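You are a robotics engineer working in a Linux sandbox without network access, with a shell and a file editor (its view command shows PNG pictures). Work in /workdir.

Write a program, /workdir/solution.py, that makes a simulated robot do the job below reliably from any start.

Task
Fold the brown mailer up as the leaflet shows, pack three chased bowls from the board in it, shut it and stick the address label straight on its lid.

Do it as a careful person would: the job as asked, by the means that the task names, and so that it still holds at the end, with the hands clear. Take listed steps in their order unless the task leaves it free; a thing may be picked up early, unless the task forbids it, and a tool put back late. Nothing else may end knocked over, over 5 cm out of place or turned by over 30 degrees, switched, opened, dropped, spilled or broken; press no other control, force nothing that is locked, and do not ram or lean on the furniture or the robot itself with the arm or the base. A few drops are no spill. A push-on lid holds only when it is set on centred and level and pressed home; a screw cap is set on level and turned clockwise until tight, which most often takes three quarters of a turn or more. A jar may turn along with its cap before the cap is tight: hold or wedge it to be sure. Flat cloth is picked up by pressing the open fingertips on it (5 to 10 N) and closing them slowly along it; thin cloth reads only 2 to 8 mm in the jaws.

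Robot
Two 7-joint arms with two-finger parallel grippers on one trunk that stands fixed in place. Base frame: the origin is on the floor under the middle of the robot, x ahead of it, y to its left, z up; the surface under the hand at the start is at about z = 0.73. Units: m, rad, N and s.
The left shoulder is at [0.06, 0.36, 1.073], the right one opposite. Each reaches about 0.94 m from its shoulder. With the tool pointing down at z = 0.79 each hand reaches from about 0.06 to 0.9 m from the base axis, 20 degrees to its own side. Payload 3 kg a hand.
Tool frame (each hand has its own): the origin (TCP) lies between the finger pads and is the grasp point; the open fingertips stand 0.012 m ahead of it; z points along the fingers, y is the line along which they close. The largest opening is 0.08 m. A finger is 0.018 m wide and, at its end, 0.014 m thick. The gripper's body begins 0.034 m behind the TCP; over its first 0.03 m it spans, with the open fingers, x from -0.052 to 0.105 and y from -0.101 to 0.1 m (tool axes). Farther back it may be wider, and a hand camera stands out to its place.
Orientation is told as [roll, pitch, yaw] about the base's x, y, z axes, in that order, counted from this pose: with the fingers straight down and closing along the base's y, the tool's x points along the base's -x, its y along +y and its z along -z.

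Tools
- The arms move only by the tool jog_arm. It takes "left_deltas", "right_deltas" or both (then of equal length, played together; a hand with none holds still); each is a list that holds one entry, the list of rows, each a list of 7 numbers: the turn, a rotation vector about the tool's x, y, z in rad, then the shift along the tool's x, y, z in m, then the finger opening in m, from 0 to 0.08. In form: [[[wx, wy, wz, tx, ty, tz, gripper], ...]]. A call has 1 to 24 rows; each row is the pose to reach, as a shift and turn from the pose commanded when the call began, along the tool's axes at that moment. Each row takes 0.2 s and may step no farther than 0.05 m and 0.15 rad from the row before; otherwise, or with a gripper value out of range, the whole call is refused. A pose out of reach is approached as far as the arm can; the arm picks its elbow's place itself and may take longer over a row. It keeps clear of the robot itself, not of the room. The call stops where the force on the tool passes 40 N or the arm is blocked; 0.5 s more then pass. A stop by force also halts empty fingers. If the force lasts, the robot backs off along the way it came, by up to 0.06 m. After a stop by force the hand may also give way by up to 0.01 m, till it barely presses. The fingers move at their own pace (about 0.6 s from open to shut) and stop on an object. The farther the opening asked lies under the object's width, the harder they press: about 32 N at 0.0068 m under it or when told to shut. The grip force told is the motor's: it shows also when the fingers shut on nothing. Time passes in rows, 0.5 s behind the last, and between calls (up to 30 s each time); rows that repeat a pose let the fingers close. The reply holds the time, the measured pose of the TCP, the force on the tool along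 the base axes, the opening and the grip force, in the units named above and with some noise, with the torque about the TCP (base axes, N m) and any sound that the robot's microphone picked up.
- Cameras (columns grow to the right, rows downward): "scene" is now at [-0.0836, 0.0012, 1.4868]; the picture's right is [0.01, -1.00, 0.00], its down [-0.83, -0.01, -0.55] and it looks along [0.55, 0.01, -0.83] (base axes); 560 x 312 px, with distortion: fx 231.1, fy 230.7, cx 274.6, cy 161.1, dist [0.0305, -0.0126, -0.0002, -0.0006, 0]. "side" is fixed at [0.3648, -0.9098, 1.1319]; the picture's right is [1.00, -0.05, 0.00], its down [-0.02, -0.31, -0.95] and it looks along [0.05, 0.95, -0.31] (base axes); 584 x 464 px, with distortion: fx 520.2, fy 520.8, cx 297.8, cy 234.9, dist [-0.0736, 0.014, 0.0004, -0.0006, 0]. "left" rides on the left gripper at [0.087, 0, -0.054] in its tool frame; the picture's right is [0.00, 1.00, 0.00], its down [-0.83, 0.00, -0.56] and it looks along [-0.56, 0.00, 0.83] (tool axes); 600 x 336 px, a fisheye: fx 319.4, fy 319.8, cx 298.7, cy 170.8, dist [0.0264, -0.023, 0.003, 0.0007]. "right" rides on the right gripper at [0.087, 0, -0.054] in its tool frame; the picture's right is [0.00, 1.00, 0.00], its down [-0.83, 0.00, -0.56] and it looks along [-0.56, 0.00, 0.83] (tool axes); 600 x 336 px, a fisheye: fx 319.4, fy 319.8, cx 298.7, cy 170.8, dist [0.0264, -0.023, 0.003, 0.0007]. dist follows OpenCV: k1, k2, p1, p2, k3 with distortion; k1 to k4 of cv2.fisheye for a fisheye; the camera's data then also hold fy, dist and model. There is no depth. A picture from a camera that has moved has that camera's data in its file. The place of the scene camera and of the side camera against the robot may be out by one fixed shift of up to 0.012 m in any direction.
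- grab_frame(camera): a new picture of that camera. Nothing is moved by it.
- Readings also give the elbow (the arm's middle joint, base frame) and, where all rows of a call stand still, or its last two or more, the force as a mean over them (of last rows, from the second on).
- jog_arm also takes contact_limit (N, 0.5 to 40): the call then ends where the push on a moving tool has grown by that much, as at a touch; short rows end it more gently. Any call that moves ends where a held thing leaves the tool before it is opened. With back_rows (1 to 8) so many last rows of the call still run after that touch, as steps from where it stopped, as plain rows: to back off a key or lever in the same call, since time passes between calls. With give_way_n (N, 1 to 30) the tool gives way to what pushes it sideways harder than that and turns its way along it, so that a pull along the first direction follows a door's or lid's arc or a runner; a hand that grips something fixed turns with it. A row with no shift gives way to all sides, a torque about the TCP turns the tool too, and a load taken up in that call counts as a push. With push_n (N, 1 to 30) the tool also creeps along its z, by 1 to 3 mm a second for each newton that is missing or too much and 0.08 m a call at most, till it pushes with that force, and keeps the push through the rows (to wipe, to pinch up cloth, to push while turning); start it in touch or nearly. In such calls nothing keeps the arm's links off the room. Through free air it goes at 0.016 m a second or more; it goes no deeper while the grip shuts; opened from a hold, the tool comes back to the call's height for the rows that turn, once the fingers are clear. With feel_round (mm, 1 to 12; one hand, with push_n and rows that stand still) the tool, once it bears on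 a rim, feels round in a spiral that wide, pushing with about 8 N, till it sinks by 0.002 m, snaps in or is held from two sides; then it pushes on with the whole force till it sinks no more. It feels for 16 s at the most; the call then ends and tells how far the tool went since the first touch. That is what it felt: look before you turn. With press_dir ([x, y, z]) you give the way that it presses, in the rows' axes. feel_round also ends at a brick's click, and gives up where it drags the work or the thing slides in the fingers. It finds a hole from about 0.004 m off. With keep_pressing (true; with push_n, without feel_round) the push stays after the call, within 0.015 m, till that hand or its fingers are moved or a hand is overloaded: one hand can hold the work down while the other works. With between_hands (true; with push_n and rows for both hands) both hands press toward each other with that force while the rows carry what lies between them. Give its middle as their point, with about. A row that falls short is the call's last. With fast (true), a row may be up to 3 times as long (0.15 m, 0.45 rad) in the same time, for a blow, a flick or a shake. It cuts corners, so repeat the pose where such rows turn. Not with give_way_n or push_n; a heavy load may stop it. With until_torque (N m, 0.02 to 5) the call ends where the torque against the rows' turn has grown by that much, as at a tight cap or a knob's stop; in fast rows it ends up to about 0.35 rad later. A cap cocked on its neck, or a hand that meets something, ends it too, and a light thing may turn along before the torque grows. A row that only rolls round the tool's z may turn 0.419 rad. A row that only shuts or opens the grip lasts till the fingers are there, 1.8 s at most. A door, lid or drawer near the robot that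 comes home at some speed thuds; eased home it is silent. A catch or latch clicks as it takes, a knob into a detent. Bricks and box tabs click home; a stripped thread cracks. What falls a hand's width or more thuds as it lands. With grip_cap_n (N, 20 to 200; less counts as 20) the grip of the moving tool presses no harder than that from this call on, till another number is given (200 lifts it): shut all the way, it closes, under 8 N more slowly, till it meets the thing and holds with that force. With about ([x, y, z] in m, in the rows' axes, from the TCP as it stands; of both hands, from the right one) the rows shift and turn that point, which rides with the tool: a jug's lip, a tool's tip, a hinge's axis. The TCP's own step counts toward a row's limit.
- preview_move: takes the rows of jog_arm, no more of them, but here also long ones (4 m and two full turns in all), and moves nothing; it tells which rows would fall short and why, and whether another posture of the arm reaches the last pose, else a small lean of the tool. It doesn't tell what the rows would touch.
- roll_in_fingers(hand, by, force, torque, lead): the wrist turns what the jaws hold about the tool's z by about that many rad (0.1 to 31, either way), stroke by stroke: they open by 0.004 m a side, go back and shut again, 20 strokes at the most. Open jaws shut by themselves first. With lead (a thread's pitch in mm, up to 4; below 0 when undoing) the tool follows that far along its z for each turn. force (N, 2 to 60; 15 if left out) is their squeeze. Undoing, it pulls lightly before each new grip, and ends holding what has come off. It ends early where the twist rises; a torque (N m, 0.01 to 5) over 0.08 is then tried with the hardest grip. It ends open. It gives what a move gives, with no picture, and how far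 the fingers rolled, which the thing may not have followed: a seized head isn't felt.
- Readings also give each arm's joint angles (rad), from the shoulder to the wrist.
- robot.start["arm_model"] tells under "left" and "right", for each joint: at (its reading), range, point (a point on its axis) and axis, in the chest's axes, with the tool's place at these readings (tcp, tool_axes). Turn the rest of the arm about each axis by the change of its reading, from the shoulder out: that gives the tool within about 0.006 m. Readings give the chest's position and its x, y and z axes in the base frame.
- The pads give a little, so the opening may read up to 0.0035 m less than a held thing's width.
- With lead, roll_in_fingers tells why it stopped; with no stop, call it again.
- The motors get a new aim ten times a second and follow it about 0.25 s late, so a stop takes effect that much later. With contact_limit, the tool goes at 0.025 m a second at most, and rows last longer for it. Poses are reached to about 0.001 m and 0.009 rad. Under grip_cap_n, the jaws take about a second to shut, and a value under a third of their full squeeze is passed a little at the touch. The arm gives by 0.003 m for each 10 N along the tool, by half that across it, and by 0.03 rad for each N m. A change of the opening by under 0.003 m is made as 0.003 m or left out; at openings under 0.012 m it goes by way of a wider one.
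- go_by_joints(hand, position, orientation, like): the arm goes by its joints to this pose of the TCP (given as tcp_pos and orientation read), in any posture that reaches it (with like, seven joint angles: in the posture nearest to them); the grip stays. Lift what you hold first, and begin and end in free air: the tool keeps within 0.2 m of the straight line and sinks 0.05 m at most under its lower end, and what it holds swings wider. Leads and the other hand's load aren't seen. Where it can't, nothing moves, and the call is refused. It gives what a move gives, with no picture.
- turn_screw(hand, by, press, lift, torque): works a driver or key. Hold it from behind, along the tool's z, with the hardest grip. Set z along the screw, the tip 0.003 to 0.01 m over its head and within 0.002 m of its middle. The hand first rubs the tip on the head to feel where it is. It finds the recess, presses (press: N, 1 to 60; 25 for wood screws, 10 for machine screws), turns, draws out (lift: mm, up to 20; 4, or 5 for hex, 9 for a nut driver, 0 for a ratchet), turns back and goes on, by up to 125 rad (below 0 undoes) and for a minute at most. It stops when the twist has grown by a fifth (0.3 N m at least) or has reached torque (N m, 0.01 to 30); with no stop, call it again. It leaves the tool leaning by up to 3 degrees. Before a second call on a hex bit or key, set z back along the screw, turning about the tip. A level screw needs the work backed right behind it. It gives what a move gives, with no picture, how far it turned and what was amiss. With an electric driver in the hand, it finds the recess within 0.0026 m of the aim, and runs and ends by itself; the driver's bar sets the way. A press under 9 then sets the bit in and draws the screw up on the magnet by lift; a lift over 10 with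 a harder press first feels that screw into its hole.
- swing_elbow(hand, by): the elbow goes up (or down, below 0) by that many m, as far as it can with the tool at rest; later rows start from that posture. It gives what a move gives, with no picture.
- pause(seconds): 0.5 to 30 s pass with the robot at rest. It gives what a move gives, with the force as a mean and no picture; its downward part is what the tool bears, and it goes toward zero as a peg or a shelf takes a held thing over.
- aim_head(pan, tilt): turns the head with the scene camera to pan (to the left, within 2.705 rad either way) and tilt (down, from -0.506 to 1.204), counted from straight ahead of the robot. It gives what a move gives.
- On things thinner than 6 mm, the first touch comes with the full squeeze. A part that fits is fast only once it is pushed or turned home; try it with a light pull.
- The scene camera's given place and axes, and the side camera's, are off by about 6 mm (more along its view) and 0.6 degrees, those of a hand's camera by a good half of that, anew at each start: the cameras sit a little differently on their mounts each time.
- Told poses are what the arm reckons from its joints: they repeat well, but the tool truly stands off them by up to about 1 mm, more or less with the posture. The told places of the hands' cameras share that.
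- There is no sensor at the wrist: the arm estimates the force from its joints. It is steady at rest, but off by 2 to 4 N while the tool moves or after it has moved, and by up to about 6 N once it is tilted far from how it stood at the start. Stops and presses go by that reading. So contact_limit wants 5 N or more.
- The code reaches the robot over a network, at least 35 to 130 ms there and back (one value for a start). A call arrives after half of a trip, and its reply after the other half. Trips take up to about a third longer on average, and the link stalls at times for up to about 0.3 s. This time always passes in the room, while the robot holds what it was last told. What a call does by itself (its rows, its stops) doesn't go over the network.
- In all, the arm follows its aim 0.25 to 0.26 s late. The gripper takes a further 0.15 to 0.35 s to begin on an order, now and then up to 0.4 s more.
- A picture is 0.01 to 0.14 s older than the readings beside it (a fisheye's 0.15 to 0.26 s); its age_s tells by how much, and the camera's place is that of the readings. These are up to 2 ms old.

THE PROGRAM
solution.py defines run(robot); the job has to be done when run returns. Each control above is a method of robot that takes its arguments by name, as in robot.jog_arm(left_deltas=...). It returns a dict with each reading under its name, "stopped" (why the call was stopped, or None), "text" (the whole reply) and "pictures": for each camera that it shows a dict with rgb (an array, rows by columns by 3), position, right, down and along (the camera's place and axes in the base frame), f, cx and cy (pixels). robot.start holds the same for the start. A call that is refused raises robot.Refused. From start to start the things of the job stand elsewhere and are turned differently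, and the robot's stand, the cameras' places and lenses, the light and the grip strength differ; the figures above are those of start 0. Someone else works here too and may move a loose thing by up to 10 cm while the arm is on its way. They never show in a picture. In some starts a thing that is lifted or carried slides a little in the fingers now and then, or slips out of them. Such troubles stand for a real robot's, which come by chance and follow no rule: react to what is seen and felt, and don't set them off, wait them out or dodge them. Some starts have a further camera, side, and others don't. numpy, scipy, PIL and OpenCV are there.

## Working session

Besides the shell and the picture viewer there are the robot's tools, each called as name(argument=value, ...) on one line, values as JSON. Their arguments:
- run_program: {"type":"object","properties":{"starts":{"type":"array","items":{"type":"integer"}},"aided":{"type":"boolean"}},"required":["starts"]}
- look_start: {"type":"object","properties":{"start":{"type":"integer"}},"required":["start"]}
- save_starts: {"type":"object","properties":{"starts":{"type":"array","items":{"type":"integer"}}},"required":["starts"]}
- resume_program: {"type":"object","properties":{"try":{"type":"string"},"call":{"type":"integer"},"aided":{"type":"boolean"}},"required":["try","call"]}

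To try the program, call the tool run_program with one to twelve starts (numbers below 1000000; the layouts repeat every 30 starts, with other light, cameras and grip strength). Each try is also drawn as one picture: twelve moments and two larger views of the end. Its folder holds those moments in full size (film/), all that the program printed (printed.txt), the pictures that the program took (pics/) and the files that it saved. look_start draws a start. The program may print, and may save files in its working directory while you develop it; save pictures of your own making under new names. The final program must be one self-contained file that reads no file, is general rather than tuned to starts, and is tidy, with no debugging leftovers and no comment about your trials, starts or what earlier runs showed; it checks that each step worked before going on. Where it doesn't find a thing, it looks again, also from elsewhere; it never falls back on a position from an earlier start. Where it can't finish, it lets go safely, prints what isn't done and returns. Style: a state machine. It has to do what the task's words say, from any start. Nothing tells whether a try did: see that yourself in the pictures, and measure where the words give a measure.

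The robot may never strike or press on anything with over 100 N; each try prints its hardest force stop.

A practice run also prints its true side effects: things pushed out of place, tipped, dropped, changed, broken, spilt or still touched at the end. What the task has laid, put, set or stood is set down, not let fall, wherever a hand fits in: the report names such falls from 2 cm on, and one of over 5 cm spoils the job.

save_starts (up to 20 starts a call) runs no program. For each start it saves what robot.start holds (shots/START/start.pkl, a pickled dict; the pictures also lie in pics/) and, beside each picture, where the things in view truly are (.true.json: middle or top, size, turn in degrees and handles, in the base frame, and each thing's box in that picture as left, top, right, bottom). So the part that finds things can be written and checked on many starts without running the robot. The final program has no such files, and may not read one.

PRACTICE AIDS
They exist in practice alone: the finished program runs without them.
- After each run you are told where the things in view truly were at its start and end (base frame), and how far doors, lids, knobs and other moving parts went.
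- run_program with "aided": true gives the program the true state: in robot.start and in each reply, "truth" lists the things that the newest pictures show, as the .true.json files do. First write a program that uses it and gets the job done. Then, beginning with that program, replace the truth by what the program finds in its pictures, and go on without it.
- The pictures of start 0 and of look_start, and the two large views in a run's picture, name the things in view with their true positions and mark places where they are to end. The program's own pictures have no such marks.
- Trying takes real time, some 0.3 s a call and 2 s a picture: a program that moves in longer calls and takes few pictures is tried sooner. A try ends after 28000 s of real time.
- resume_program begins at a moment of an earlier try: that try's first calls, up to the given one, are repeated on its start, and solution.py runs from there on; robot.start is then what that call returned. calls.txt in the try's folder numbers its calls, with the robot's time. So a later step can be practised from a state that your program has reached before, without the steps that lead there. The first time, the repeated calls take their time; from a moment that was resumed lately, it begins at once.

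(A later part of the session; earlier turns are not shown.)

```bash
cd /workdir && sed -n 381,720p src/e_job.py; cat src/d_layout.py
```

```text
        else:
            if self.holding:
                self.let_go(RIGHT)
                self.scene.follow(self.scene.views(LEFT), ["back"])
            self.hold_lid(RIGHT)
            self.look()
        clicks = self.arms.clicks
        self.roll_side(side)
        if self.arms.clicks > clicks:
            self.latched.add(side)
        if side == RIGHT:
            self.bear_down(LEFT, -6)
            self.rest(RIGHT)
            self.carry(LEFT, self.station(self.depth(65, 260), 220, 240))
        self.let_go(-side)
        self.go({-side: [self.outward(self.arms[-side].aim, -side, 0, -50, 0)]})
        self.angles["back"] = self.angles["front"] = 90

    def fold_ear(self, side, name, push, stroke, way_in, way_out):
        def pusher(first, last, size):
            poses = [push(side, self.angles, angle) for angle in steps(first, last, size)]
            return [item for opening, pose in poses for item in (opening, self.box @ pose)]

        first, deepest, last = stroke
        opening, start = push(side, self.angles, first)
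        start = self.box @ start
        way_in = [self.outward(start, side, *shift) for shift in way_in]
        self.travel(side, way_in[0], 22 if (side, name) == (RIGHT, "back ear") else 0)
        self.go({side: [opening, *way_in, start]}, 20)
        self.work({side: pusher(first, deepest, 10)}, 10)
        self.wait(3)
        self.work({side: pusher(deepest, last, 12)}, 14)
        self.angles[part(side, name)] = springs_back_to(deepest - 8)
        self.go({side: [self.outward(self.arms[side].aim, side, *way_out)]}, 30)

    def raise_side(self, side):
        """The holding hand tips the mailer back, so that a finger gets under the side and raises it."""
        def lifter(first, last, size):
            return [self.box @ side_lift(side, angle) for angle in steps(first, last, size)]

        self.hold_front(-side)
        holder, start = self.arms[-side].aim, self.box @ side_lift(side, 0, 24)
        tipped = [self.box @ tipping(angle) @ self.box.inverse() @ holder.shifted(0, 0, min(angle, 5))
                  for angle in range(0, 25, 3)]
        self.travel(side, self.outward(start, side, 35, -20, 90))
        self.go({side: [0, self.outward(start, side, 14, 0, 40)]})
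        self.work({-side: tipped}, 8)
        self.go({side: [self.outward(start, side, 14, 0, 0), start]}, 12)
        self.work({-side: tipped[-2::-1],
                   side: [self.box @ side_lift(side, 20 * share, 24 * (1 - share)) for share in steps(0, 1, 1 / 8)]}, 5)
        self.work({side: lifter(20, 50, 6) + lifter(50, 92, 6)}, 10)
        self.wait(2)
        self.work({side: lifter(92, 52, 10) + lifter(52, 38, 14)}, 20)
        self.angles[part(side, "outer")] = 40
        self.go({side: [self.outward(self.arms[side].aim, side, 22, 0, 50)]}, 20)

    def hold_lid(self, side):
        """Holds the back wall square, and the mailer down, by the end of the tuck flap."""
        first, now = self.angles["back"], self.arms[side].aim
        pose = self.box @ lid_pinch(side, first)
        above = pose @ Pose((0, 0, -45))
        self.go({side: [70, now.shifted(0, 0, above.p[2] - now.p[2]), above, pose]}, 30)
        self.close_on(side, "tuck flap")
        self.work({side: [(self.box @ lid_pinch(side, angle)).shifted(0, 0, -4)
                          for angle in (first, *steps(first, 93, 3))]}, 4)
        self.angles["back"] = 92

    def roll_side(self, side):
        """Rolls the inner wall over the ears, squeezes it against the outer one and presses its tabs home."""
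        def astride(x, z, opening=56):
            return self.box @ straddle(side, x, z, opening)

        def raised(angle):
            x, _, z = side_point(side, (angle, 0, 0), 111.3)[0]
            return astride(side * x + 14, z - 17)

        def bent(angle):
            x, _, z = side_point(side, (90, angle, 0), WALL_HEIGHT + np.interp(angle, (0, 90), (40, 46)))[0]
            return astride(side * x + 14, z)

        def on_top(z):
            return self.at((side * 99.5, -5, z), attitude(side, -90))

        if self.angles[part(side, "top")] < 25:
            stroke = [raised(38), *map(raised, steps(38, 90, 6)), *map(bent, steps(0, 92, 8))]
        else:
            stroke = [astride(95, 85), astride(95, 62), bent(92)]
        self.travel(side, stroke[0].shifted(0, 0, 70))
        self.go({side: [56, stroke[0]]}, 16)
        self.work({side: stroke[1:]}, 8)
        self.wait(2)
        self.work({side: [astride(64, 42), 42, astride(63, 40, 42), astride(63, 13, 42)]}, 4)
        for opening in (30, 20, 12):
            self.work({side: [opening, astride(105 - opening, 13, opening)]}, GENTLE)
            self.wait(0.5)
        self.work({side: [astride(94, 2, 12)]}, GENTLE)
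        self.arms.grip(side, 0)
        self.wait(1)
        self.work({side: [astride(94, 13, 12)]}, GENTLE)
        self.arms.grip(side, 26)
        self.angles.update({part(side, name): 90 for name in ("front ear", "back ear", *SIDE_CHAIN)})
        self.go({side: [astride(94, 72, 12)]}, 20)
        self.go({side: [0, on_top(68)]})
        self.wait(0.5)
        self.work({side: [on_top(56)]}, 4)
        self.work({side: [on_top(44)]}, 2)
        self.wait(1)
        self.work({side: [on_top(56)]}, GENTLE)
        self.go({side: [on_top(100)]}, 20)

    # ---- the bowls

    def pack(self):
        self.travel(RIGHT, place((320, self.box.p[1], SAFE_HEIGHT), attitude(RIGHT, -45)))
        if self.attempt:
            self.look_into_box()
        for _ in range(3 - len(self.scene.packed)):
            count = len(self.scene.packed)
            self.pack_bowl(*BOWL_PLACES[count])
            self.look_into_box()
            if len(self.scene.packed) <= count:
                raise Failed("the bowl is not in the mailer")

    def look_into_box(self):
        self.travel(LEFT, self.at((0, -30, 120), attitude(LEFT, -90)))
        views = self.scene.views(LEFT, RIGHT)
        self.scene.follow(views, [])
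        self.scene.find_packed_bowls(views[0])
        self.go({LEFT: [self.at((-260, -40, 150), attitude(LEFT, -90))]})

    def find_bowl(self):
        """Brings the open left hand over the nearest loose bowl, and returns the middle of its rim."""
        R = attitude(LEFT, -90)
        lookouts = [self.scene.board((0, y, 220)) for y in (-60, 90)] + [self.box((-200, -40, 220))]
        bowl = None
        for _ in range(8):
            if not self.scene.loose and not lookouts:
                break
            if bowl is not None and not is_apart(bowl, self.scene.loose):
                target = min(self.scene.loose, key=lambda other: np.linalg.norm(other - bowl))
                if height < 100:
                    return target
                bowl, height = target, 75
                self.go({LEFT: [place((*bowl[:2], height), R)]})
            else:
                bowl, height = min(self.scene.loose, key=lambda p: p[1], default=None), 150
                point = lookouts.pop(0) if bowl is None else (bowl[0], bowl[1] - 20, height)
                self.travel(LEFT, place(clear_of_shoulder(LEFT, point), R))
                self.arms.grip(LEFT, 80)
            self.scene.find_loose_bowls(*self.scene.views(LEFT))
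        raise Failed("no loose bowl is to be seen")

    def pack_bowl(self, spot, corner):
        R = attitude(LEFT, -90)

        def inside(x, y, z):
            return self.at((x, y, z), R)

        def above(z):
            return place((*bowl[:2], z), R)

        bowl = self.find_bowl()
        self.go({LEFT: [above(55), above(bowl[2] - 11)]}, 15)
        self.arms.grip(LEFT, 0)
        if not 46 < self.arms[LEFT].width < 58:
            raise Failed("no bowl is in the fingers")
        self.scene.loose = [other for other in self.scene.loose if other is not bowl]
        x, y = spot
        abreast = place((min(bowl[0], self.box.p[0] - 240), self.box((0, y, 0))[1], 54), R)
        self.work({LEFT: [above(54), abreast, inside(-160, y, 54), inside(-150, y, 80), inside(x, y, 80),
                          inside(x, y, 22)]}, 35, bears=())
        self.work({LEFT: [inside(x, y, 13)]}, GENTLE)
        self.arms.grip(LEFT, 62)
        self.go({LEFT: [inside(x, y, 45)]}, 20)
        if corner:
            self.go({LEFT: [24, inside(x, y, 46), inside(x, y - 40, 45), inside(x, y - 40, 14)]}, 15)
            self.work({LEFT: [inside(x, y - 30, 14), inside(corner[0], corner[1] - 33, 14)]}, 6)
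            self.go({LEFT: [inside(corner[0], corner[1] - 40, 14)]}, 6)
        self.go({LEFT: [inside(x, -30, 100), 80, inside(0, -30, 120)]})

    # ---- tuck flap, wings and lid

    def fold_tuck(self):
        def pinched(first, last, size):
            return [self.box @ tuck_pinch(angle) for angle in steps(first, last, size)]

        self.hold_wall(RIGHT)
        pose = self.box @ tuck_pinch(0)
        self.travel(LEFT, pose.shifted(0, 0, 60))
        self.go({LEFT: [40, pose]}, 15)
        self.arms.grip(LEFT, 0)
        self.work({LEFT: pinched(0, 62, 4)})
        self.wait(3)
        self.work({LEFT: pinched(62, 31, 6)})
        self.angles["tuck"] = 33
        self.arms.grip(LEFT, 30)
        self.go({LEFT: [self.arms[LEFT].aim @ Pose((0, 0, -45))]})
        start, end = self.box @ tuck_push(18), self.box @ tuck_push(125)
        self.go({LEFT: [start.shifted(0, 0, 35), start]})
        self.work({LEFT: [self.box @ tuck_push(angle) for angle in steps(18, 125, 6)]}, 6)
        self.wait(5)
        self.work({LEFT: [80, end.shifted(0, -16, 0)]}, GENTLE)
        self.angles["tuck"] = springs_back_to(125)
        self.go({LEFT: [end.shifted(0, -18, 80)]}, 20)
        self.rest(LEFT)
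        self.let_go(RIGHT, 40)

    def fold_wing(self, side):
        def pusher(first, last, size):
            return [self.box @ wing_push(side, angle) for angle in steps(first, last, size)]

        start = self.box @ wing_push(side, -12)
        self.travel(side, self.outward(start, side, 80, -20, 90))
        self.hold_wall(-side)
        self.go({side: [0, self.outward(start, side, 40, 0, 20), start]}, 25)
        self.work({side: pusher(-12, 164, 8)}, 8)
        self.wait(6)
        self.work({side: pusher(164, 80, 12)}, 12)
        self.angles[part(side, "wing")] = 88
        self.go({side: [self.outward(self.arms[side].aim, side, 90, -30, 50)]})
        self.let_go(-side, 40)

    def bend_lid(self):
        def drawn(first, last):
            return [self.box @ lid_draw(angle) for angle in steps(first, last, 3)]

        first = self.angles["lid"]
        start = self.box @ lid_draw(first)
        self.travel(RIGHT, start.shifted(0, 0, 70))
        self.go({RIGHT: [0, start.shifted(0, 0, 18)]}, 10)
        self.work({RIGHT: [start]}, GENTLE)
        self.work({RIGHT: drawn(first, 78)}, 6)
        self.wait(3)
        self.work({RIGHT: drawn(78, 45)}, 8)
        self.angles["lid"] = springs_back_to(78)
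        self.go({RIGHT: [self.arms[RIGHT].aim.shifted(0, 0, 60)]}, 12)

    def shut(self):
        def astride(states):
            poses = [lid_straddle(*state) for state in states]
            return [item for opening, pose in poses for item in (opening, self.box @ pose)]

        tuck = self.angles["tuck"]
        opening, start = astride([(60, tuck)])
        home = astride([(90, 114, 1)])[1]
        stop = self.box @ backstop()
        behind = self.outward(stop, LEFT, 0, 22, 0)
        self.travel(LEFT, self.outward(behind, LEFT, 130, 0, 130), 25)
        self.go({LEFT: [80, self.outward(behind, LEFT, 20, 10, 70), behind]}, 25)
        self.work({LEFT: [stop]}, GENTLE)
        self.travel(RIGHT, self.outward(start, RIGHT, 20, -15, 90))
        self.go({RIGHT: [opening, start.shifted(0, 0, 50)]}, 15)
        self.work({RIGHT: [start]}, 4)
        self.work({RIGHT: astride((60, angle) for angle in steps(tuck, 118, 4))}, GENTLE)
        self.wait(0.5)
        self.work({RIGHT: astride((angle, 179 - angle) for angle in steps(60, 70, 2))}, GENTLE)
        self.work({RIGHT: astride([(72, 114, 0.25), (74, 114, 0.45)])}, GENTLE)
        self.go({LEFT: [behind, self.outward(behind, LEFT, 30, 25, 30), self.outward(behind, LEFT, 170, 10, 60)]}, 25)
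        self.work({RIGHT: astride((angle, 114, min((angle - 70) / 8, 1)) for angle in steps(74, 90, 2))}, GENTLE)
        self.bear_down(RIGHT, 7)
        self.wait(3)
        self.work({RIGHT: [home]}, GENTLE)
        self.angles["lid"] = 90
        self.go({RIGHT: [home.shifted(0, 0, 70)]}, 12)

    # ---- the label

    def stick_label(self):
        label = self.label_on_lid() if self.attempt else None
        if not label:
            self.take_label()
            self.lay_label()
            self.look("lid")
            label = self.label_on_lid()
        if not label:
            raise Failed("the label is not on the lid")
        self.press_label(label)
        self.labelled = True

    def take_label(self):
        self.travel(RIGHT, place(clear_of_shoulder(RIGHT, self.scene.label((-40, -20, 130))), attitude(RIGHT, -60)))
        label = self.scene.find_label(self.scene.views(RIGHT), self.scene.label, 120)
        if not label:
            raise Failed("the label is not on its feeder")
        self.scene.set_label(label)
        pinch = label @ label_pinch(-8, -25, 4)
        before = pinch.shifted(*label.R @ (0, -30, 30))
        self.travel(RIGHT, before.shifted(0, 0, 70), 20)
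        self.go({RIGHT: [44, before]}, 15)
        self.go({RIGHT: [pinch]}, 8)
        self.arms.grip(RIGHT, 0)
        self.work({RIGHT: [pinch.shifted(*label.R @ (0, -14, 70))]}, 5)

    def lay_label(self):
        """Sets the label's far edge on the lid and rolls it down from there, allowing for how it sits in the fingers."""
        self.travel(LEFT, self.at((-50, 150, 225), attitude(LEFT, 60)))
        self.travel(RIGHT, self.box @ label_lowered(LABEL_TOUCH + 40))
        self.go({RIGHT: [self.box @ label_lowered(LABEL_TOUCH + 15)]}, 10)
        views = self.scene.views(LEFT)
        self.scene.follow(views, [])
        held = self.scene.find_label(views, self.arms[RIGHT].pose @ HELD_LABEL, 18)
        if not held:
            raise Failed("the label is not in the fingers")
        slip = (self.arms[RIGHT].pose @ HELD_LABEL).inverse() @ held
        regrip = HELD_LABEL @ flat(slip.p[0], 0, yaw_of(slip)).inverse() @ HELD_LABEL.inverse()
        heights = steps(LABEL_TOUCH + 15, 16, 3)
        self.work({RIGHT: [self.box @ label_lowered(height) @ regrip for height in heights]}, GENTLE)
        self.wait(1)
        self.work({RIGHT: [8, self.arms[RIGHT].aim @ Pose((0, -4, 0))]}, GENTLE)
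        self.wait(1)
        self.go({RIGHT: [self.outward(self.arms[RIGHT].aim, RIGHT, 0, -30, 0)]}, GENTLE)
        self.go({RIGHT: [self.outward(self.arms[RIGHT].aim, RIGHT, 0, -20, 70)]}, 15)
        self.travel(LEFT, self.at((-200, 100, SAFE_HEIGHT), attitude(LEFT, 20)))

    def label_on_lid(self):
        return self.scene.find_label(self.scene.views(LEFT, RIGHT), self.box @ Pose((0, 0, RIM + 1)), 72)

    def press_label(self, label):
        """Dabs the label down all over, from its stuck end on."""
        def tip(x, y, z):
            return label @ place((x, y, z), attitude(RIGHT, -90))

        spots = [(x, y) for y in (30, 10, -10, -30) for x in (-15, 15)]
        self.travel(RIGHT, tip(*spots[0], 60))
        self.go({RIGHT: [0, tip(*spots[0], 12)]}, 15)
        self.work({RIGHT: [tip(*spot, z) for spot in spots for z in (8, -5, -5, -5, 8)]}, 5)
        self.go({RIGHT: [tip(*spots[-1], 60)]}, 20)


def run(robot):
    Job(robot).run()


# ---------------------------------------------------------------- what stands where

BOARD, FEEDER = vec(70, 150), vec(60, 59)       # half sizes
LABEL, LABEL_HEIGHT = vec(30, 40), 75.0
FEEDER_BEHIND_LABEL = 43.0
BOWL_RADIUS, BOWL_HEIGHT, BOARD_HEIGHT = 27.0, 22.0, 10.0
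ROBOT_FRONT = 185.0             # the robot's platform ends short of this
TABLE_ROOM = 440.0              # the table is clear this far from its front edge


def flat(x, y, yaw=0.0, z=0.0):
    return Pose((x, y, z), turn(EZ, yaw))


def along(outline, spacing):
    """Points along a closed outline, with the direction of the outline at each."""
    points, directions = [], []
    for a, b in zip(outline, np.roll(outline, -1, 0)):
        length = np.linalg.norm(b - a)
        if length > 0.5:
            count = max(round(length / spacing), 1)
            points += [a + (b - a) * (n + 0.5) / count for n in range(count)]
            directions += [(b - a) / length] * count
    return np.array(points), np.array(directions)


def rectangle(half):
    return np.array([(x * half[0], y * half[1], 0) for x, y in ((-1, -1), (1, -1), (1, 1), (-1, 1))])


def distance_to(pose, half, points):
    """How far the points lie outside a rectangle, seen from above; below zero inside."""
    beyond = np.abs(pose.inverse()(points)[..., :2]) - half
    return np.linalg.norm(np.maximum(beyond, 0), axis=-1) + np.minimum(beyond.max(-1), 0)


class Layout:
    """What is known of the mailer and of the things around it, in the working frame."""

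    def __init__(self):
        self.box, self.angles = flat(0, 520), {name: 0.0 for name in PANELS}
        self.board = self.label = self.feeder = self.edge = None
        self.loose, self.packed = [], []    # the bowls' rims: outside the mailer, and inside it in its frame

    def is_inside(self, bowl):
        return distance_to(self.box, (HALF_WIDTH, HALF_DEPTH), bowl) < -10

    def obstacles(self):
        bowls = [(flat(*bowl[:2]), vec(BOWL_RADIUS, BOWL_RADIUS)) for bowl in self.loose]
        return [(self.board, BOARD), (self.feeder, FEEDER), (self.label, LABEL), *bowls]

    def free_span(self, near, far):
        """From where to where the table is clear, from left to right, between these depths."""
        points = np.vstack([pose(along(rectangle(half), 10)[0]) for pose, half in self.obstacles()])
        x = points[:, 0] + np.sign(points[:, 0]) * 0.8 * np.abs(points[:, 1] - np.clip(points[:, 1], near, far))
        return x[x < 0].max(), x[x > 0].min()

    def free_way(self, goal):
        """Places of the flat blank on its way to `goal` that keep it off the other things."""
        rim = np.vstack([along(panel[3], 20)[0] for panel in PANELS.values()])
        pivot, first = vec(0, 40, 0), yaw_of(self.box)
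        farthest = max(self.box(rim)[:, 1].max(), self.edge + TABLE_ROOM)

        def way(bulge):
            shares = np.linspace(0, 1, 13)[1:]
            return [Pose(self.box(pivot) + s * (goal(pivot) - self.box(pivot)) + 4 * s * (1 - s) * bulge,
                         turn(EZ, first + s * wrap(yaw_of(goal) - first))) @ Pose(-pivot) for s in shares]

        def cost(bulge):
            points = np.array([pose(rim) for pose in way(bulge)])
            gaps = [distance_to(pose, half, points).min(1) for pose, half in self.obstacles()]
            gaps += [points[..., 1].min(1) - max(ROBOT_FRONT, self.edge - 70), farthest - points[..., 1].max(1)]
            return np.sum(np.maximum(18 - np.array(gaps), 0) ** 2) + 0.1 * np.linalg.norm(bulge)

        return way(min((vec(x, y, 0) for x in range(-75, 76, 25) for y in range(-50, 76, 25)), key=cost))
```

```bash
cd /workdir && cat src/d_view.py src/d_scene.py
```

```text
# ---------------------------------------------------------------- pictures

COARSE, MEDIUM, FINE = 3.5, 1.5, 0.5    # blurs of the edge map, in pixels
FAINT_EDGE = 0.025                      # change of log brightness per pixel
MISSING_EDGE = 0.3                      # what a pixel of outline costs where the picture shows no edge


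class View:
    """One picture with the place of its camera, and a map of the edges that it shows."""

    def __init__(self, camera, picture, mount, hands):
        self.camera, self.picture = camera, picture
        axes = np.column_stack([picture[axis] for axis in ("right", "down", "along")])
        self.told = TO_TABLE @ Pose(1000 * np.array(picture["position"]), axes)
        self.pose = self.told @ mount
        self.colours = cv2.GaussianBlur(np.log(np.float32(picture["rgb"]) + 12), (0, 0), 0.7)
        self.open = self.unblocked(hands)
        self.edges = self.edge_maps(self.colours)

    def edge_maps(self, image):
        dx, dy = (cv2.Sobel(image, -1, *order, scale=1 / 8) for order in ((1, 0), (0, 1)))
        xx, xy, yy = (dx * dx).sum(2), (dx * dy).sum(2), (dy * dy).sum(2)
        energy = cv2.GaussianBlur(xx + yy, (0, 0), 2) + FAINT_EDGE ** 2
        edges = np.dstack([(yy - xx) / energy, -2 * xy / energy, np.ones_like(xx)]) * self.open[..., None]
        return {blur: cv2.GaussianBlur(edges, (0, 0), blur) for blur in (COARSE, MEDIUM, FINE)}

    def of_white(self):
        """The same view with nothing but the edges of white paper, whose print is wiped out."""
        blue = cv2.morphologyEx(self.colours[..., 2], cv2.MORPH_CLOSE, np.ones((5, 5)))
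        paper = np.clip(blue - np.median(self.colours[..., 2][self.open > 0]), 0.5, 1.0)
        view = copy.copy(self)
        view.edges = self.edge_maps(np.dstack([paper] * 3))
        return view

    def about(self, frame):
        """The same view, for things that are placed in this frame."""
        view = copy.copy(self)
        view.pose = frame.inverse() @ self.pose
        return view

    def unblocked(self, hands):
        """The part of the picture that the grippers leave open."""
        mask = np.ones(self.colours.shape[:2], np.uint8)
        corners = np.array(list(np.ndindex(3, 3, 3))) / 2
        for hand in hands:
            for low, high in hand_boxes(hand.width)[:6 if hand.name == self.camera else None]:
                points = hand.pose(low - 2 + corners * (high - low + 4))
                points = points[self.pose.inverse()(points)[:, 2] > 5]
                if len(points):
                    cv2.fillConvexPoly(mask, cv2.convexHull(np.int32(self.project(points))), 0)
        return np.float32(cv2.erode(mask, np.ones((7, 7))))

    def project(self, points):
        local, lens = self.pose.inverse()(points), self.picture["dist"]
        x, y, z = local[..., 0], local[..., 1], local[..., 2]
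        if self.picture["model"] == "fisheye":
            radius = np.hypot(x, y) + 1e-9
            angle = np.minimum(np.arctan2(radius, z), 1.4)
            scale = angle * np.polyval([*lens[::-1], 1], angle ** 2) / radius
            x, y = x * scale, y * scale
        else:
            x, y = (np.clip(value / np.maximum(z, 1), -2, 2) for value in (x, y))
            r2 = np.minimum(x * x + y * y, 3)
            scale = np.polyval([lens[4], lens[1], lens[0], 1], r2)
            x, y = (x * scale + 2 * lens[2] * x * y + lens[3] * (r2 + 2 * x * x),
                    y * scale + 2 * lens[3] * x * y + lens[2] * (r2 + 2 * y * y))
        return np.stack([self.picture["f"] * x + self.picture["cx"], self.picture["fy"] * y + self.picture["cy"]], -1)

    def sample(self, image, pixels):
        rows = np.float32(pixels).reshape(-1, pixels.shape[-2], 2)
        values = [cv2.remap(image, rows[n:n + 30000], None, cv2.INTER_LINEAR) for n in range(0, len(rows), 30000)]
        return np.concatenate(values).reshape(*pixels.shape[:-1], -1)

    def shows(self, points):
        return self.sample(self.open, self.project(points))[..., 0]

    def redness(self, points):
        return self.sample(self.colours, self.project(points)) @ (1, 0, -1)

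    def trace(self, strokes, blur):
        """For short strokes (pairs of points): how strongly an edge runs along each, and how much of it is in view."""
        first, last = self.project(strokes[..., 0, :]), self.project(strokes[..., 1, :])
        x, y = np.moveaxis(last - first, -1, 0)
        length = np.hypot(x, y) + 1e-9
        straight, diagonal, shown = np.moveaxis(self.sample(self.edges[blur], (first + last) / 2), -1, 0)
        return (straight * (x * x - y * y) + diagonal * 2 * x * y) / length, shown * length

    def support(self, strokes, blur):
        """How well the picture bears an outline out, in pixels of edge."""
        if not strokes.size:
            return np.zeros(strokes.shape[:-3])
        edge, length = self.trace(strokes, blur)
        return (edge - MISSING_EDGE * length).sum(-1)


def strokes_of(outline, spacing):
    points, directions = along(outline, spacing)
    return points[:, None] + directions[:, None] * [[-spacing / 2], [spacing / 2]]


def circle(radius):
    return np.array([(radius * cos(angle), radius * sin(angle), 0) for angle in range(0, 360, 10)])


def climb(score, count):
    """The nearest peak of a smooth function of `count` values, starting from zero."""
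    def descent(values):
        slope = [(score(values - step) - score(values + step)) / 0.5 for step in 0.25 * np.eye(count)]
        return -score(values), np.array(slope)

    return optimize.minimize(descent, np.zeros(count), jac=True, method="L-BFGS-B",
                             options={"maxiter": 10 + 2 * count, "maxls": 6, "ftol": 1e-5}).x


def nudged(pose, x, y, yaw):
    return flat(pose.p[0] + x, pose.p[1] + y, yaw_of(pose) + yaw, pose.p[2])


def support(sights, pose, blur):
    """Sums up how well outlines, each paired with a view, fit at this pose."""
    return sum(view.support(pose(strokes), blur) for view, strokes in sights)


def settle(sights, pose):
    """The pose near the given one at which the outlines fit best."""
    for blur in (COARSE, MEDIUM, FINE):
        pose = nudged(pose, *climb(lambda values: support(sights, nudged(pose, *values), blur), 3))
    return pose


def search(sights, pose, reach, turns, spacing, count=4, blur=COARSE):
    """The `count` best poses, far enough apart, within `reach` (x, y) of the given one and turned by one of `turns`."""
    axes = [np.arange(-size, size + 1, spacing) for size in reach]
    shifts = np.stack(np.meshgrid(*axes, 0, indexing="ij"), -1).reshape(-1, 3)
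    sparse = [(view, strokes[::len(strokes) // 100 + 1]) for view, strokes in sights]
    scores = np.array([sum(view.support(nudged(pose, 0, 0, yaw)(strokes) + shifts[:, None, None], blur)
                           for view, strokes in sparse) for yaw in turns])
    found = []
    for _ in range(count):
        row, column = np.unravel_index(scores.argmax(), scores.shape)
        found.append(nudged(pose, *shifts[column, :2], turns[row]))
        scores[:, np.linalg.norm(shifts - shifts[column], axis=1) < 2.5 * spacing] = -np.inf
    return found


class Outline:
    """The edges and creases of the mailer, cut into short strokes."""

    SPACING, CORNER = 6.0, vec(-230, -130)

    def __init__(self):
        self.chart = np.full((430, 460), -1, np.int32)
        for number, panel in enumerate(PANELS.values()):
            cv2.fillPoly(self.chart, [np.int32(16 * (panel[3][:, :2] - self.CORNER))], number, shift=4)
        pieces = []
        for number, (_, crease, axis, outline) in enumerate(PANELS.values()):
            for point, direction in zip(*along(outline, self.SPACING)):
                outward = np.cross(direction, EZ)
                outward *= 1 if self.panel_at(point - 3 * outward) == number else -1
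                beyond = self.panel_at(point + 2 * outward)
                child = beyond if beyond >= 0 and list(PANELS.values())[beyond][0] == list(PANELS)[number] else -1
                if not number or np.linalg.norm(np.cross(point - crease, axis)) > 0.1:
                    pieces.append((number, child, point, direction, outward))
        self.panel, self.child, self.points, self.directions, self.outward = map(np.array, zip(*pieces))

    def panel_at(self, points):
        column, row = np.moveaxis(np.int32(np.clip(points[..., :2] - self.CORNER + 0.5, 0, (459, 429))), -1, 0)
        return self.chart[row, column]

    def seen_from(self, eye, angles):
        """The strokes that show from `eye`, all in the mailer's frame."""
        poses = fold(angles).values()
        turns, shifts = np.array([pose.R for pose in poses]), np.array([pose.p for pose in poses])
        points, directions, outward = (np.einsum("nij,nj->ni", turns[self.panel], values)
                                       for values in (self.points, self.directions, self.outward))
        points += shifts[self.panel]
        normal, next_normal = turns[self.panel, :, 2], turns[self.child, :, 2]
        facing, next_facing, edge_on = (((eye - points) * way).sum(1)[:, None] > 0 for way in (normal, next_normal, outward))
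        bend = (normal * next_normal).sum(1)
        corner = (normal + next_normal) / np.maximum(1 + bend, 0.8)[:, None] * np.where(facing & next_facing, 1, -0.6)
        points += MID * np.where(self.child[:, None] < 0, normal * np.where(facing, 1, -1) * ~edge_on, corner)
        local, eyes = (points - shifts[:, None]) @ turns, (eye - shifts[:, None]) @ turns
        share = (local[..., 2] - MID) / (local[..., 2] - eyes[..., 2] + 1e-9)
        crossed = self.panel_at(local + share[..., None] * (eyes - local)) == np.arange(len(turns))[:, None]
        hidden = (crossed & (share * np.linalg.norm(eye - points, axis=1) > 2.5) & (share < 1)).any(0)
        shown = ~hidden & ((self.child < 0) | (bend < 0.9))
        return self.apart(eye, points[shown], directions[shown])

    def apart(self, eye, points, directions):
        """Strokes through the points, shortened where they overlap as seen from `eye`, so that no edge counts twice."""
        distance = np.linalg.norm(points - eye, axis=1, keepdims=True)
        rays = (points - eye) / distance
        sideways = np.cross(rays, directions) + 1e-9
        size = np.linalg.norm(sideways, axis=1, keepdims=True)
        across, ahead = sideways / size @ rays.T, np.cross(sideways / size, rays) @ rays.T
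        overlap = np.maximum(1 - np.abs(ahead) / (self.SPACING * size / distance).T, 0) * np.exp(-(across / 0.007) ** 2)
        half = directions * self.SPACING / 2 / np.maximum(overlap.sum(1, keepdims=True), 1)
        return np.stack([points - half, points + half], 1)


# ---------------------------------------------------------------- seeing

MOUNT_PLAY = vec(2, 2, 5, 0.35, 0.35, 0.35)     # how far a hand's camera may sit off its told place and axes
CLEARLY_SEEN = 0.5                              # share of an outline along which edges must run
BOWL_RIM = strokes_of(circle(BOWL_RADIUS - 1), 4)
BOWL_SEATS = [vec(0, y, BOWL_HEIGHT) for y in (-95, 0, 95)]
LADEN_BOARD = np.vstack([strokes_of(rectangle(BOARD), 4)] + [BOWL_RIM + seat for seat in BOWL_SEATS])
TRAVEL = {"front": (0, 125), "back": (0, 110), "lid": (0, 92), "tuck": (0, 125),
          "ear": (-60, 115), "outer": (0, 90), "top": (0, 90), "wing": (0, 110)}
LABEL_RIM = strokes_of(rectangle(LABEL), 3)


def clearness(sights, pose):
    """The share of the outlines in view along which the pictures show an edge."""
    edge, length = np.sum([[values.sum() for values in view.trace(pose(strokes), FINE)] for view, strokes in sights], 0)
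    return edge / (length + 30)


def locate(sights, near, reach, turns, spacing, blur=COARSE):
    """The best pose within reach for outlines that are each paired with a view, or None if none fits."""
    poses = [settle(sights, pose) for pose in [near] + search(sights, near, reach, turns, spacing, blur=blur)]
    best = max(poses, key=lambda pose: support(sights, pose, FINE))
    return best if clearness(sights, best) > CLEARLY_SEEN else None


def is_apart(bowl, others):
    return all(np.linalg.norm(bowl - other) > 1.3 * BOWL_RADIUS for other in others)


def in_all(views, strokes):
    return [(view, strokes) for view in views]


class Scene(Layout):
    """Keeps the layout up to date from pictures."""

    def __init__(self, arms):
        super().__init__()
        self.arms, self.outline = arms, Outline()
        self.mounts = {camera: Pose() for camera in ("scene", *HAND.values())}
        self.card_redness = {}

    def view(self, camera):
        picture = self.arms.robot.grab_frame(camera=camera)["pictures"][camera]
        return View(camera, picture, self.mounts[camera], self.arms.hands.values())

    def views(self, *sides):
        self.arms.wait(0.5)
        return [self.view(HAND[side]) for side in sides]

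    def sights(self, views, angles):
        return [(view, self.outline.seen_from(self.box.inverse()(view.pose.p), angles)) for view in views]

    # ---- the first look round

    def find_blank(self, tilt):
        """Finds the flat blank roughly with the head's camera, and returns the view."""
        self.arms.read(self.arms.robot.aim_head(pan=0, tilt=tilt))
        self.arms.wait(0.5)
        view = self.view("scene")
        box = locate(self.sights([view], {}), flat(0, 520), (220, 230), np.arange(-180, 180, 6), 12, MEDIUM)
        if not box:
            raise Failed("the blank is not to be seen")
        self.box = box
        return view

    def take_stock(self, overview, views):
        """Finds all things from an overview and from views of the hands' cameras, which it calibrates."""
        rough = self.box
        self.box = locate(self.sights(views, {}), rough, (120, 120), np.arange(-12, 13, 3), 10) or rough
        self.calibrate(views)
        if any(clearness([sight], self.box) < CLEARLY_SEEN for sight in self.sights(views, {})):
            raise Failed("the views of the blank do not agree")
        overview.pose = self.box @ rough.inverse() @ overview.pose
        self.card_redness = {view.camera: np.median(view.redness(self.box(circle(45)))) for view in views}
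        self.edge = self.find_edge(views)
        views = [overview, *views]
        self.board = locate(in_all(views, LADEN_BOARD), flat(-360, self.edge + 200, 0, BOARD_HEIGHT),
                            (170, 170), np.arange(-90, 90, 5), 8)
        label = locate(in_all([view.of_white() for view in views], LABEL_RIM),
                       flat(320, self.edge + 150, 0, LABEL_HEIGHT), (176, 176), np.arange(-90, 90, 10), 8)
        if not (self.board and label):
            raise Failed("the board or the label is not to be seen")
        self.loose = list(self.board(BOWL_SEATS))
        self.set_label(label)

    def set_label(self, label):
        self.label, self.feeder = label, label @ Pose((0, FEEDER_BEHIND_LABEL, 0))

    def calibrate(self, views):
        """Fits the blank's pose together with how the hands' cameras truly sit on their mounts."""
        sights, start = self.sights(views, {}), self.box

        def assume(values):
            self.box = nudged(start, *values[:3] * (10, 10, 3))
            for camera, offset in zip(HAND.values(), values[3:].reshape(2, 6) * MOUNT_PLAY):
                self.mounts[camera] = Pose(offset[:3], Rotation.from_rotvec(offset[3:], degrees=True).as_matrix())
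            for view in views:
                view.pose = view.told @ self.mounts[view.camera]

        def pixels(values):
            assume(values)
            return np.concatenate([view.project(self.box(strokes)).ravel() for view, strokes in sights])

        def fit(values, blur):
            assume(values)
            return support(sights, self.box, blur) - 5 / blur * values @ values

        values = np.zeros(15)
        slopes = np.array([pixels(step) - pixels(values) for step in np.eye(15)])
        even = np.linalg.inv(np.linalg.cholesky(slopes @ slopes.T / slopes.shape[1] + 0.002 * np.eye(15)))
        for blur in (COARSE, MEDIUM, FINE):
            values += climb(lambda change: fit(values + change @ even, blur), 15) @ even
        assume(values)

    def find_edge(self, views):
        """The depth of the table's front edge: where its wood, redder than the card, begins."""
        nearest = min(self.box(panel[3])[:, 1].min() for panel in PANELS.values())
        depths = np.arange(nearest - 250, nearest + 20)
        grid = np.stack(np.meshgrid(np.arange(-240, 241, 10) + self.box.p[0], depths, 0), -1)[:, :, 0]
        wood = shown = 0
        for view in views:
            weight = view.shows(grid) * (depths < view.pose.p[1])[:, None]
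            wood += (weight * (view.redness(grid) > self.card_redness[view.camera] - 0.08)).sum(1)
            shown += weight.sum(1)
        rise = np.correlate(wood / (shown + 5), [-1 / 30] * 30 + [1 / 10] * 10)
        if rise.max() < 0.5:
            raise Failed("the table's edge is not to be seen")
        return depths[rise.argmax() + 30] - 0.5

    # ---- keeping track

    def follow(self, views, creases):
        """Updates the mailer's pose and the angles of these creases; those in a tuple share one angle."""
        box = locate(self.sights(views, self.angles), self.box, (120, 120), np.arange(-24, 25, 6), 12)
        if not box:
            raise Failed("the mailer is not to be seen")
        self.box = box
        creases = [names if isinstance(names, tuple) else (names,) for names in creases]
        fits = [self.refit(views, creases, reaches) for reaches in ((12, 12), (120, 9))[:1 + bool(creases)]]
        _, self.box, angles = max(fits, key=lambda fit: fit[0])
        self.angles.update(angles)

    def refit(self, views, creases, reaches):
        """Fits the creases one by one and then the pose, once for each reach. Returns merit, pose and angles."""
        def merit(angles, blur):
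            surprise = sum(np.log1p(abs(angles[names[0]] - self.angles[names[0]]) / 3) for names in creases)
            return support(self.sights(views, angles), box, blur) - 10 * surprise

        def variants(names, reach, step):
            values = np.clip(angles[names[0]] + np.arange(-reach, reach + 1, step), *TRAVEL[names[0].split()[-1]])
            return [{**angles, **dict.fromkeys(names, value)} for value in np.unique(values)]

        box, angles = self.box, self.angles
        for reach in reaches:
            for names in creases:
                angles = max(variants(names, reach, 3), key=lambda angles: merit(angles, MEDIUM))
                angles = max(variants(names, 3, 1), key=lambda angles: merit(angles, FINE))
            box = settle(self.sights(views, angles), box)
        return merit(angles, FINE), box, angles

    def bowls_in(self, view, middle, reach):
        """The middles of round edges with bare metal inside them, within reach of `middle` and at its height."""
        sights, rims = [(view, BOWL_RIM)], []
        poses = [settle(sights, pose) for pose in search(sights, Pose(middle), reach, [0], 4, 10, MEDIUM)]
        for pose in sorted(poses, key=lambda pose: -clearness(sights, pose)):
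            metal = np.median(view.redness(pose(circle(14)))) < self.card_redness[view.camera] - 0.18
            if metal and clearness(sights, pose) > CLEARLY_SEEN and is_apart(pose.p, rims):
                rims.append(pose.p)
        return rims

    def find_loose_bowls(self, view):
        """Updates the bowls outside the mailer, as far as the view covers them."""
        x, y, _ = view.pose((0, 0, view.pose.p[2]))
        seen = []
        for z in (BOARD_HEIGHT, 0):
            seen += [rim for rim in self.bowls_in(view, (x, y, z + BOWL_HEIGHT), (200, 160))
                     if (distance_to(self.board, BOARD, rim) < 0) == (z > 0)
                     and not self.is_inside(rim) and is_apart(rim, seen)]
        self.loose = seen + [bowl for bowl in self.loose
                             if is_apart(bowl, seen) and view.shows(bowl + circle(BOWL_RADIUS)).mean() < 0.8]

    def find_packed_bowls(self, view):
        rims = self.bowls_in(view, self.box((0, 0, CARD + BOWL_HEIGHT)), (76, 44))
        self.packed = [self.box.inverse()(rim) for rim in rims if self.is_inside(rim)]

    def find_label(self, views, near, reach):
        """The label's pose within reach of `near` and in its plane, or None."""
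        views = [view.of_white().about(near) for view in views]
        label = locate(in_all(views, LABEL_RIM), Pose(), (reach, reach), np.arange(-40, 41, 8), 6)
        return label and near @ label
```

```bash
cd /workdir && cat dev/dry.py; cat dev/mk3; cat dev/final; cat dev/ed.py; ls dev; nproc
```

```text
exec(open('/workdir/dev/dry0.py').read())
import io,contextlib
if os.environ.get('EL'): EL.update(eval(os.environ['EL']))
for arg in sys.argv[1].split(','):
    n,e=arg.split(':'); r=Fake(int(n),float(e),len(sys.argv)>2); r.job=Job(r)
    with contextlib.redirect_stdout(io.StringIO()) as out:
        try: r.job.run()
        except Failed as t: print('FAILED',t)
    print(f'== {arg} t={r.st["time"]:.0f} calls={r.calls} swings={r.swings}',*[l for l in out.getvalue().split('\n') if l.startswith(('Not','FAIL','Trouble'))])
    G={}
    for (kind,w),(v,x) in r.issues.items():
        if not ('card' in kind and v>-2.5): G.setdefault(kind,[]).append((v,x,w))
    for kind,L in G.items():
        seen={}
        for v,x,w in L:
            k=w.split('<')[0].split(':')[0]
            if k not in seen or v<seen[k][0]: seen[k]=(v,x,w)
        print('  '+kind+':',' | '.join(f'{v:.0f} {x} @{w}' for v,x,w in list(seen.values())[:5]),f'(+{len(seen)-5})'*(len(seen)>5))
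#!/bin/bash
cd /workdir; cat src/a_geo.py src/b_arms.py src/c_moves.py src/d_layout.py src/d_view.py src/d_scene.py dev/dev2.py dev/shadow.py src/e_job.py $(for f in "$@"; do echo dev/$f; done) > solution.py; python3 -c "import ast;ast.parse(open('solution.py').read())"
#!/bin/bash
cd /workdir; cat src/a_geo.py src/b_arms.py src/c_moves.py src/d_layout.py src/d_view.py src/d_scene.py src/e_job.py > solution.py; python3 -c "import ast;ast.parse(open('solution.py').read())"
def sub(p,a,b,n=1):
    s=open(p).read(); assert s.count(a)==n,(p,a,s.count(a)); open(p,'w').write(s.replace(a,b))
def between(p,a,b,new):
    s=open(p).read(); i=s.index(a); j=s.index(b,i); open(p,'w').write(s[:i]+new+s[j:])
G='src/a_geo.py'; A='src/b_arms.py'; M='src/c_moves.py'; L='src/d_layout.py'; V='src/d_view.py'; S='src/d_scene.py'; J='src/e_job.py'
chk.py
dev.py
dev2.py
dry.py
dry0.py
dryscene.py
e1.py
e10.py
e11.py
e12.py
e13.py
e14.py
e15.py
e16.py
e17.py
e18.py
e19.py
e2.py
e20.py
e3.py
e4.py
e5.py
e6.py
e7.py
e8.py
e9.py
e_job_old.py
ed.py
fake.py
final
k2.py
kin.py
lg.py
lib0.py
mk
mk2
mk3
o1.py
o2.py
o3.py
opt.py
opt_ear.py
r1.py
r2.py
scan.py
shadow.py
show.py
stage.py
steps.py
t1.py
t2.py
t3.py
t4.py
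t5.py
t6.py
truth.py
upto.py
v0.py
v1.py
v2.py
v3.py
v4.py
v5.py
v6.py
v7.py
x1.py
x2.py
x3.py
x4.py
2
```

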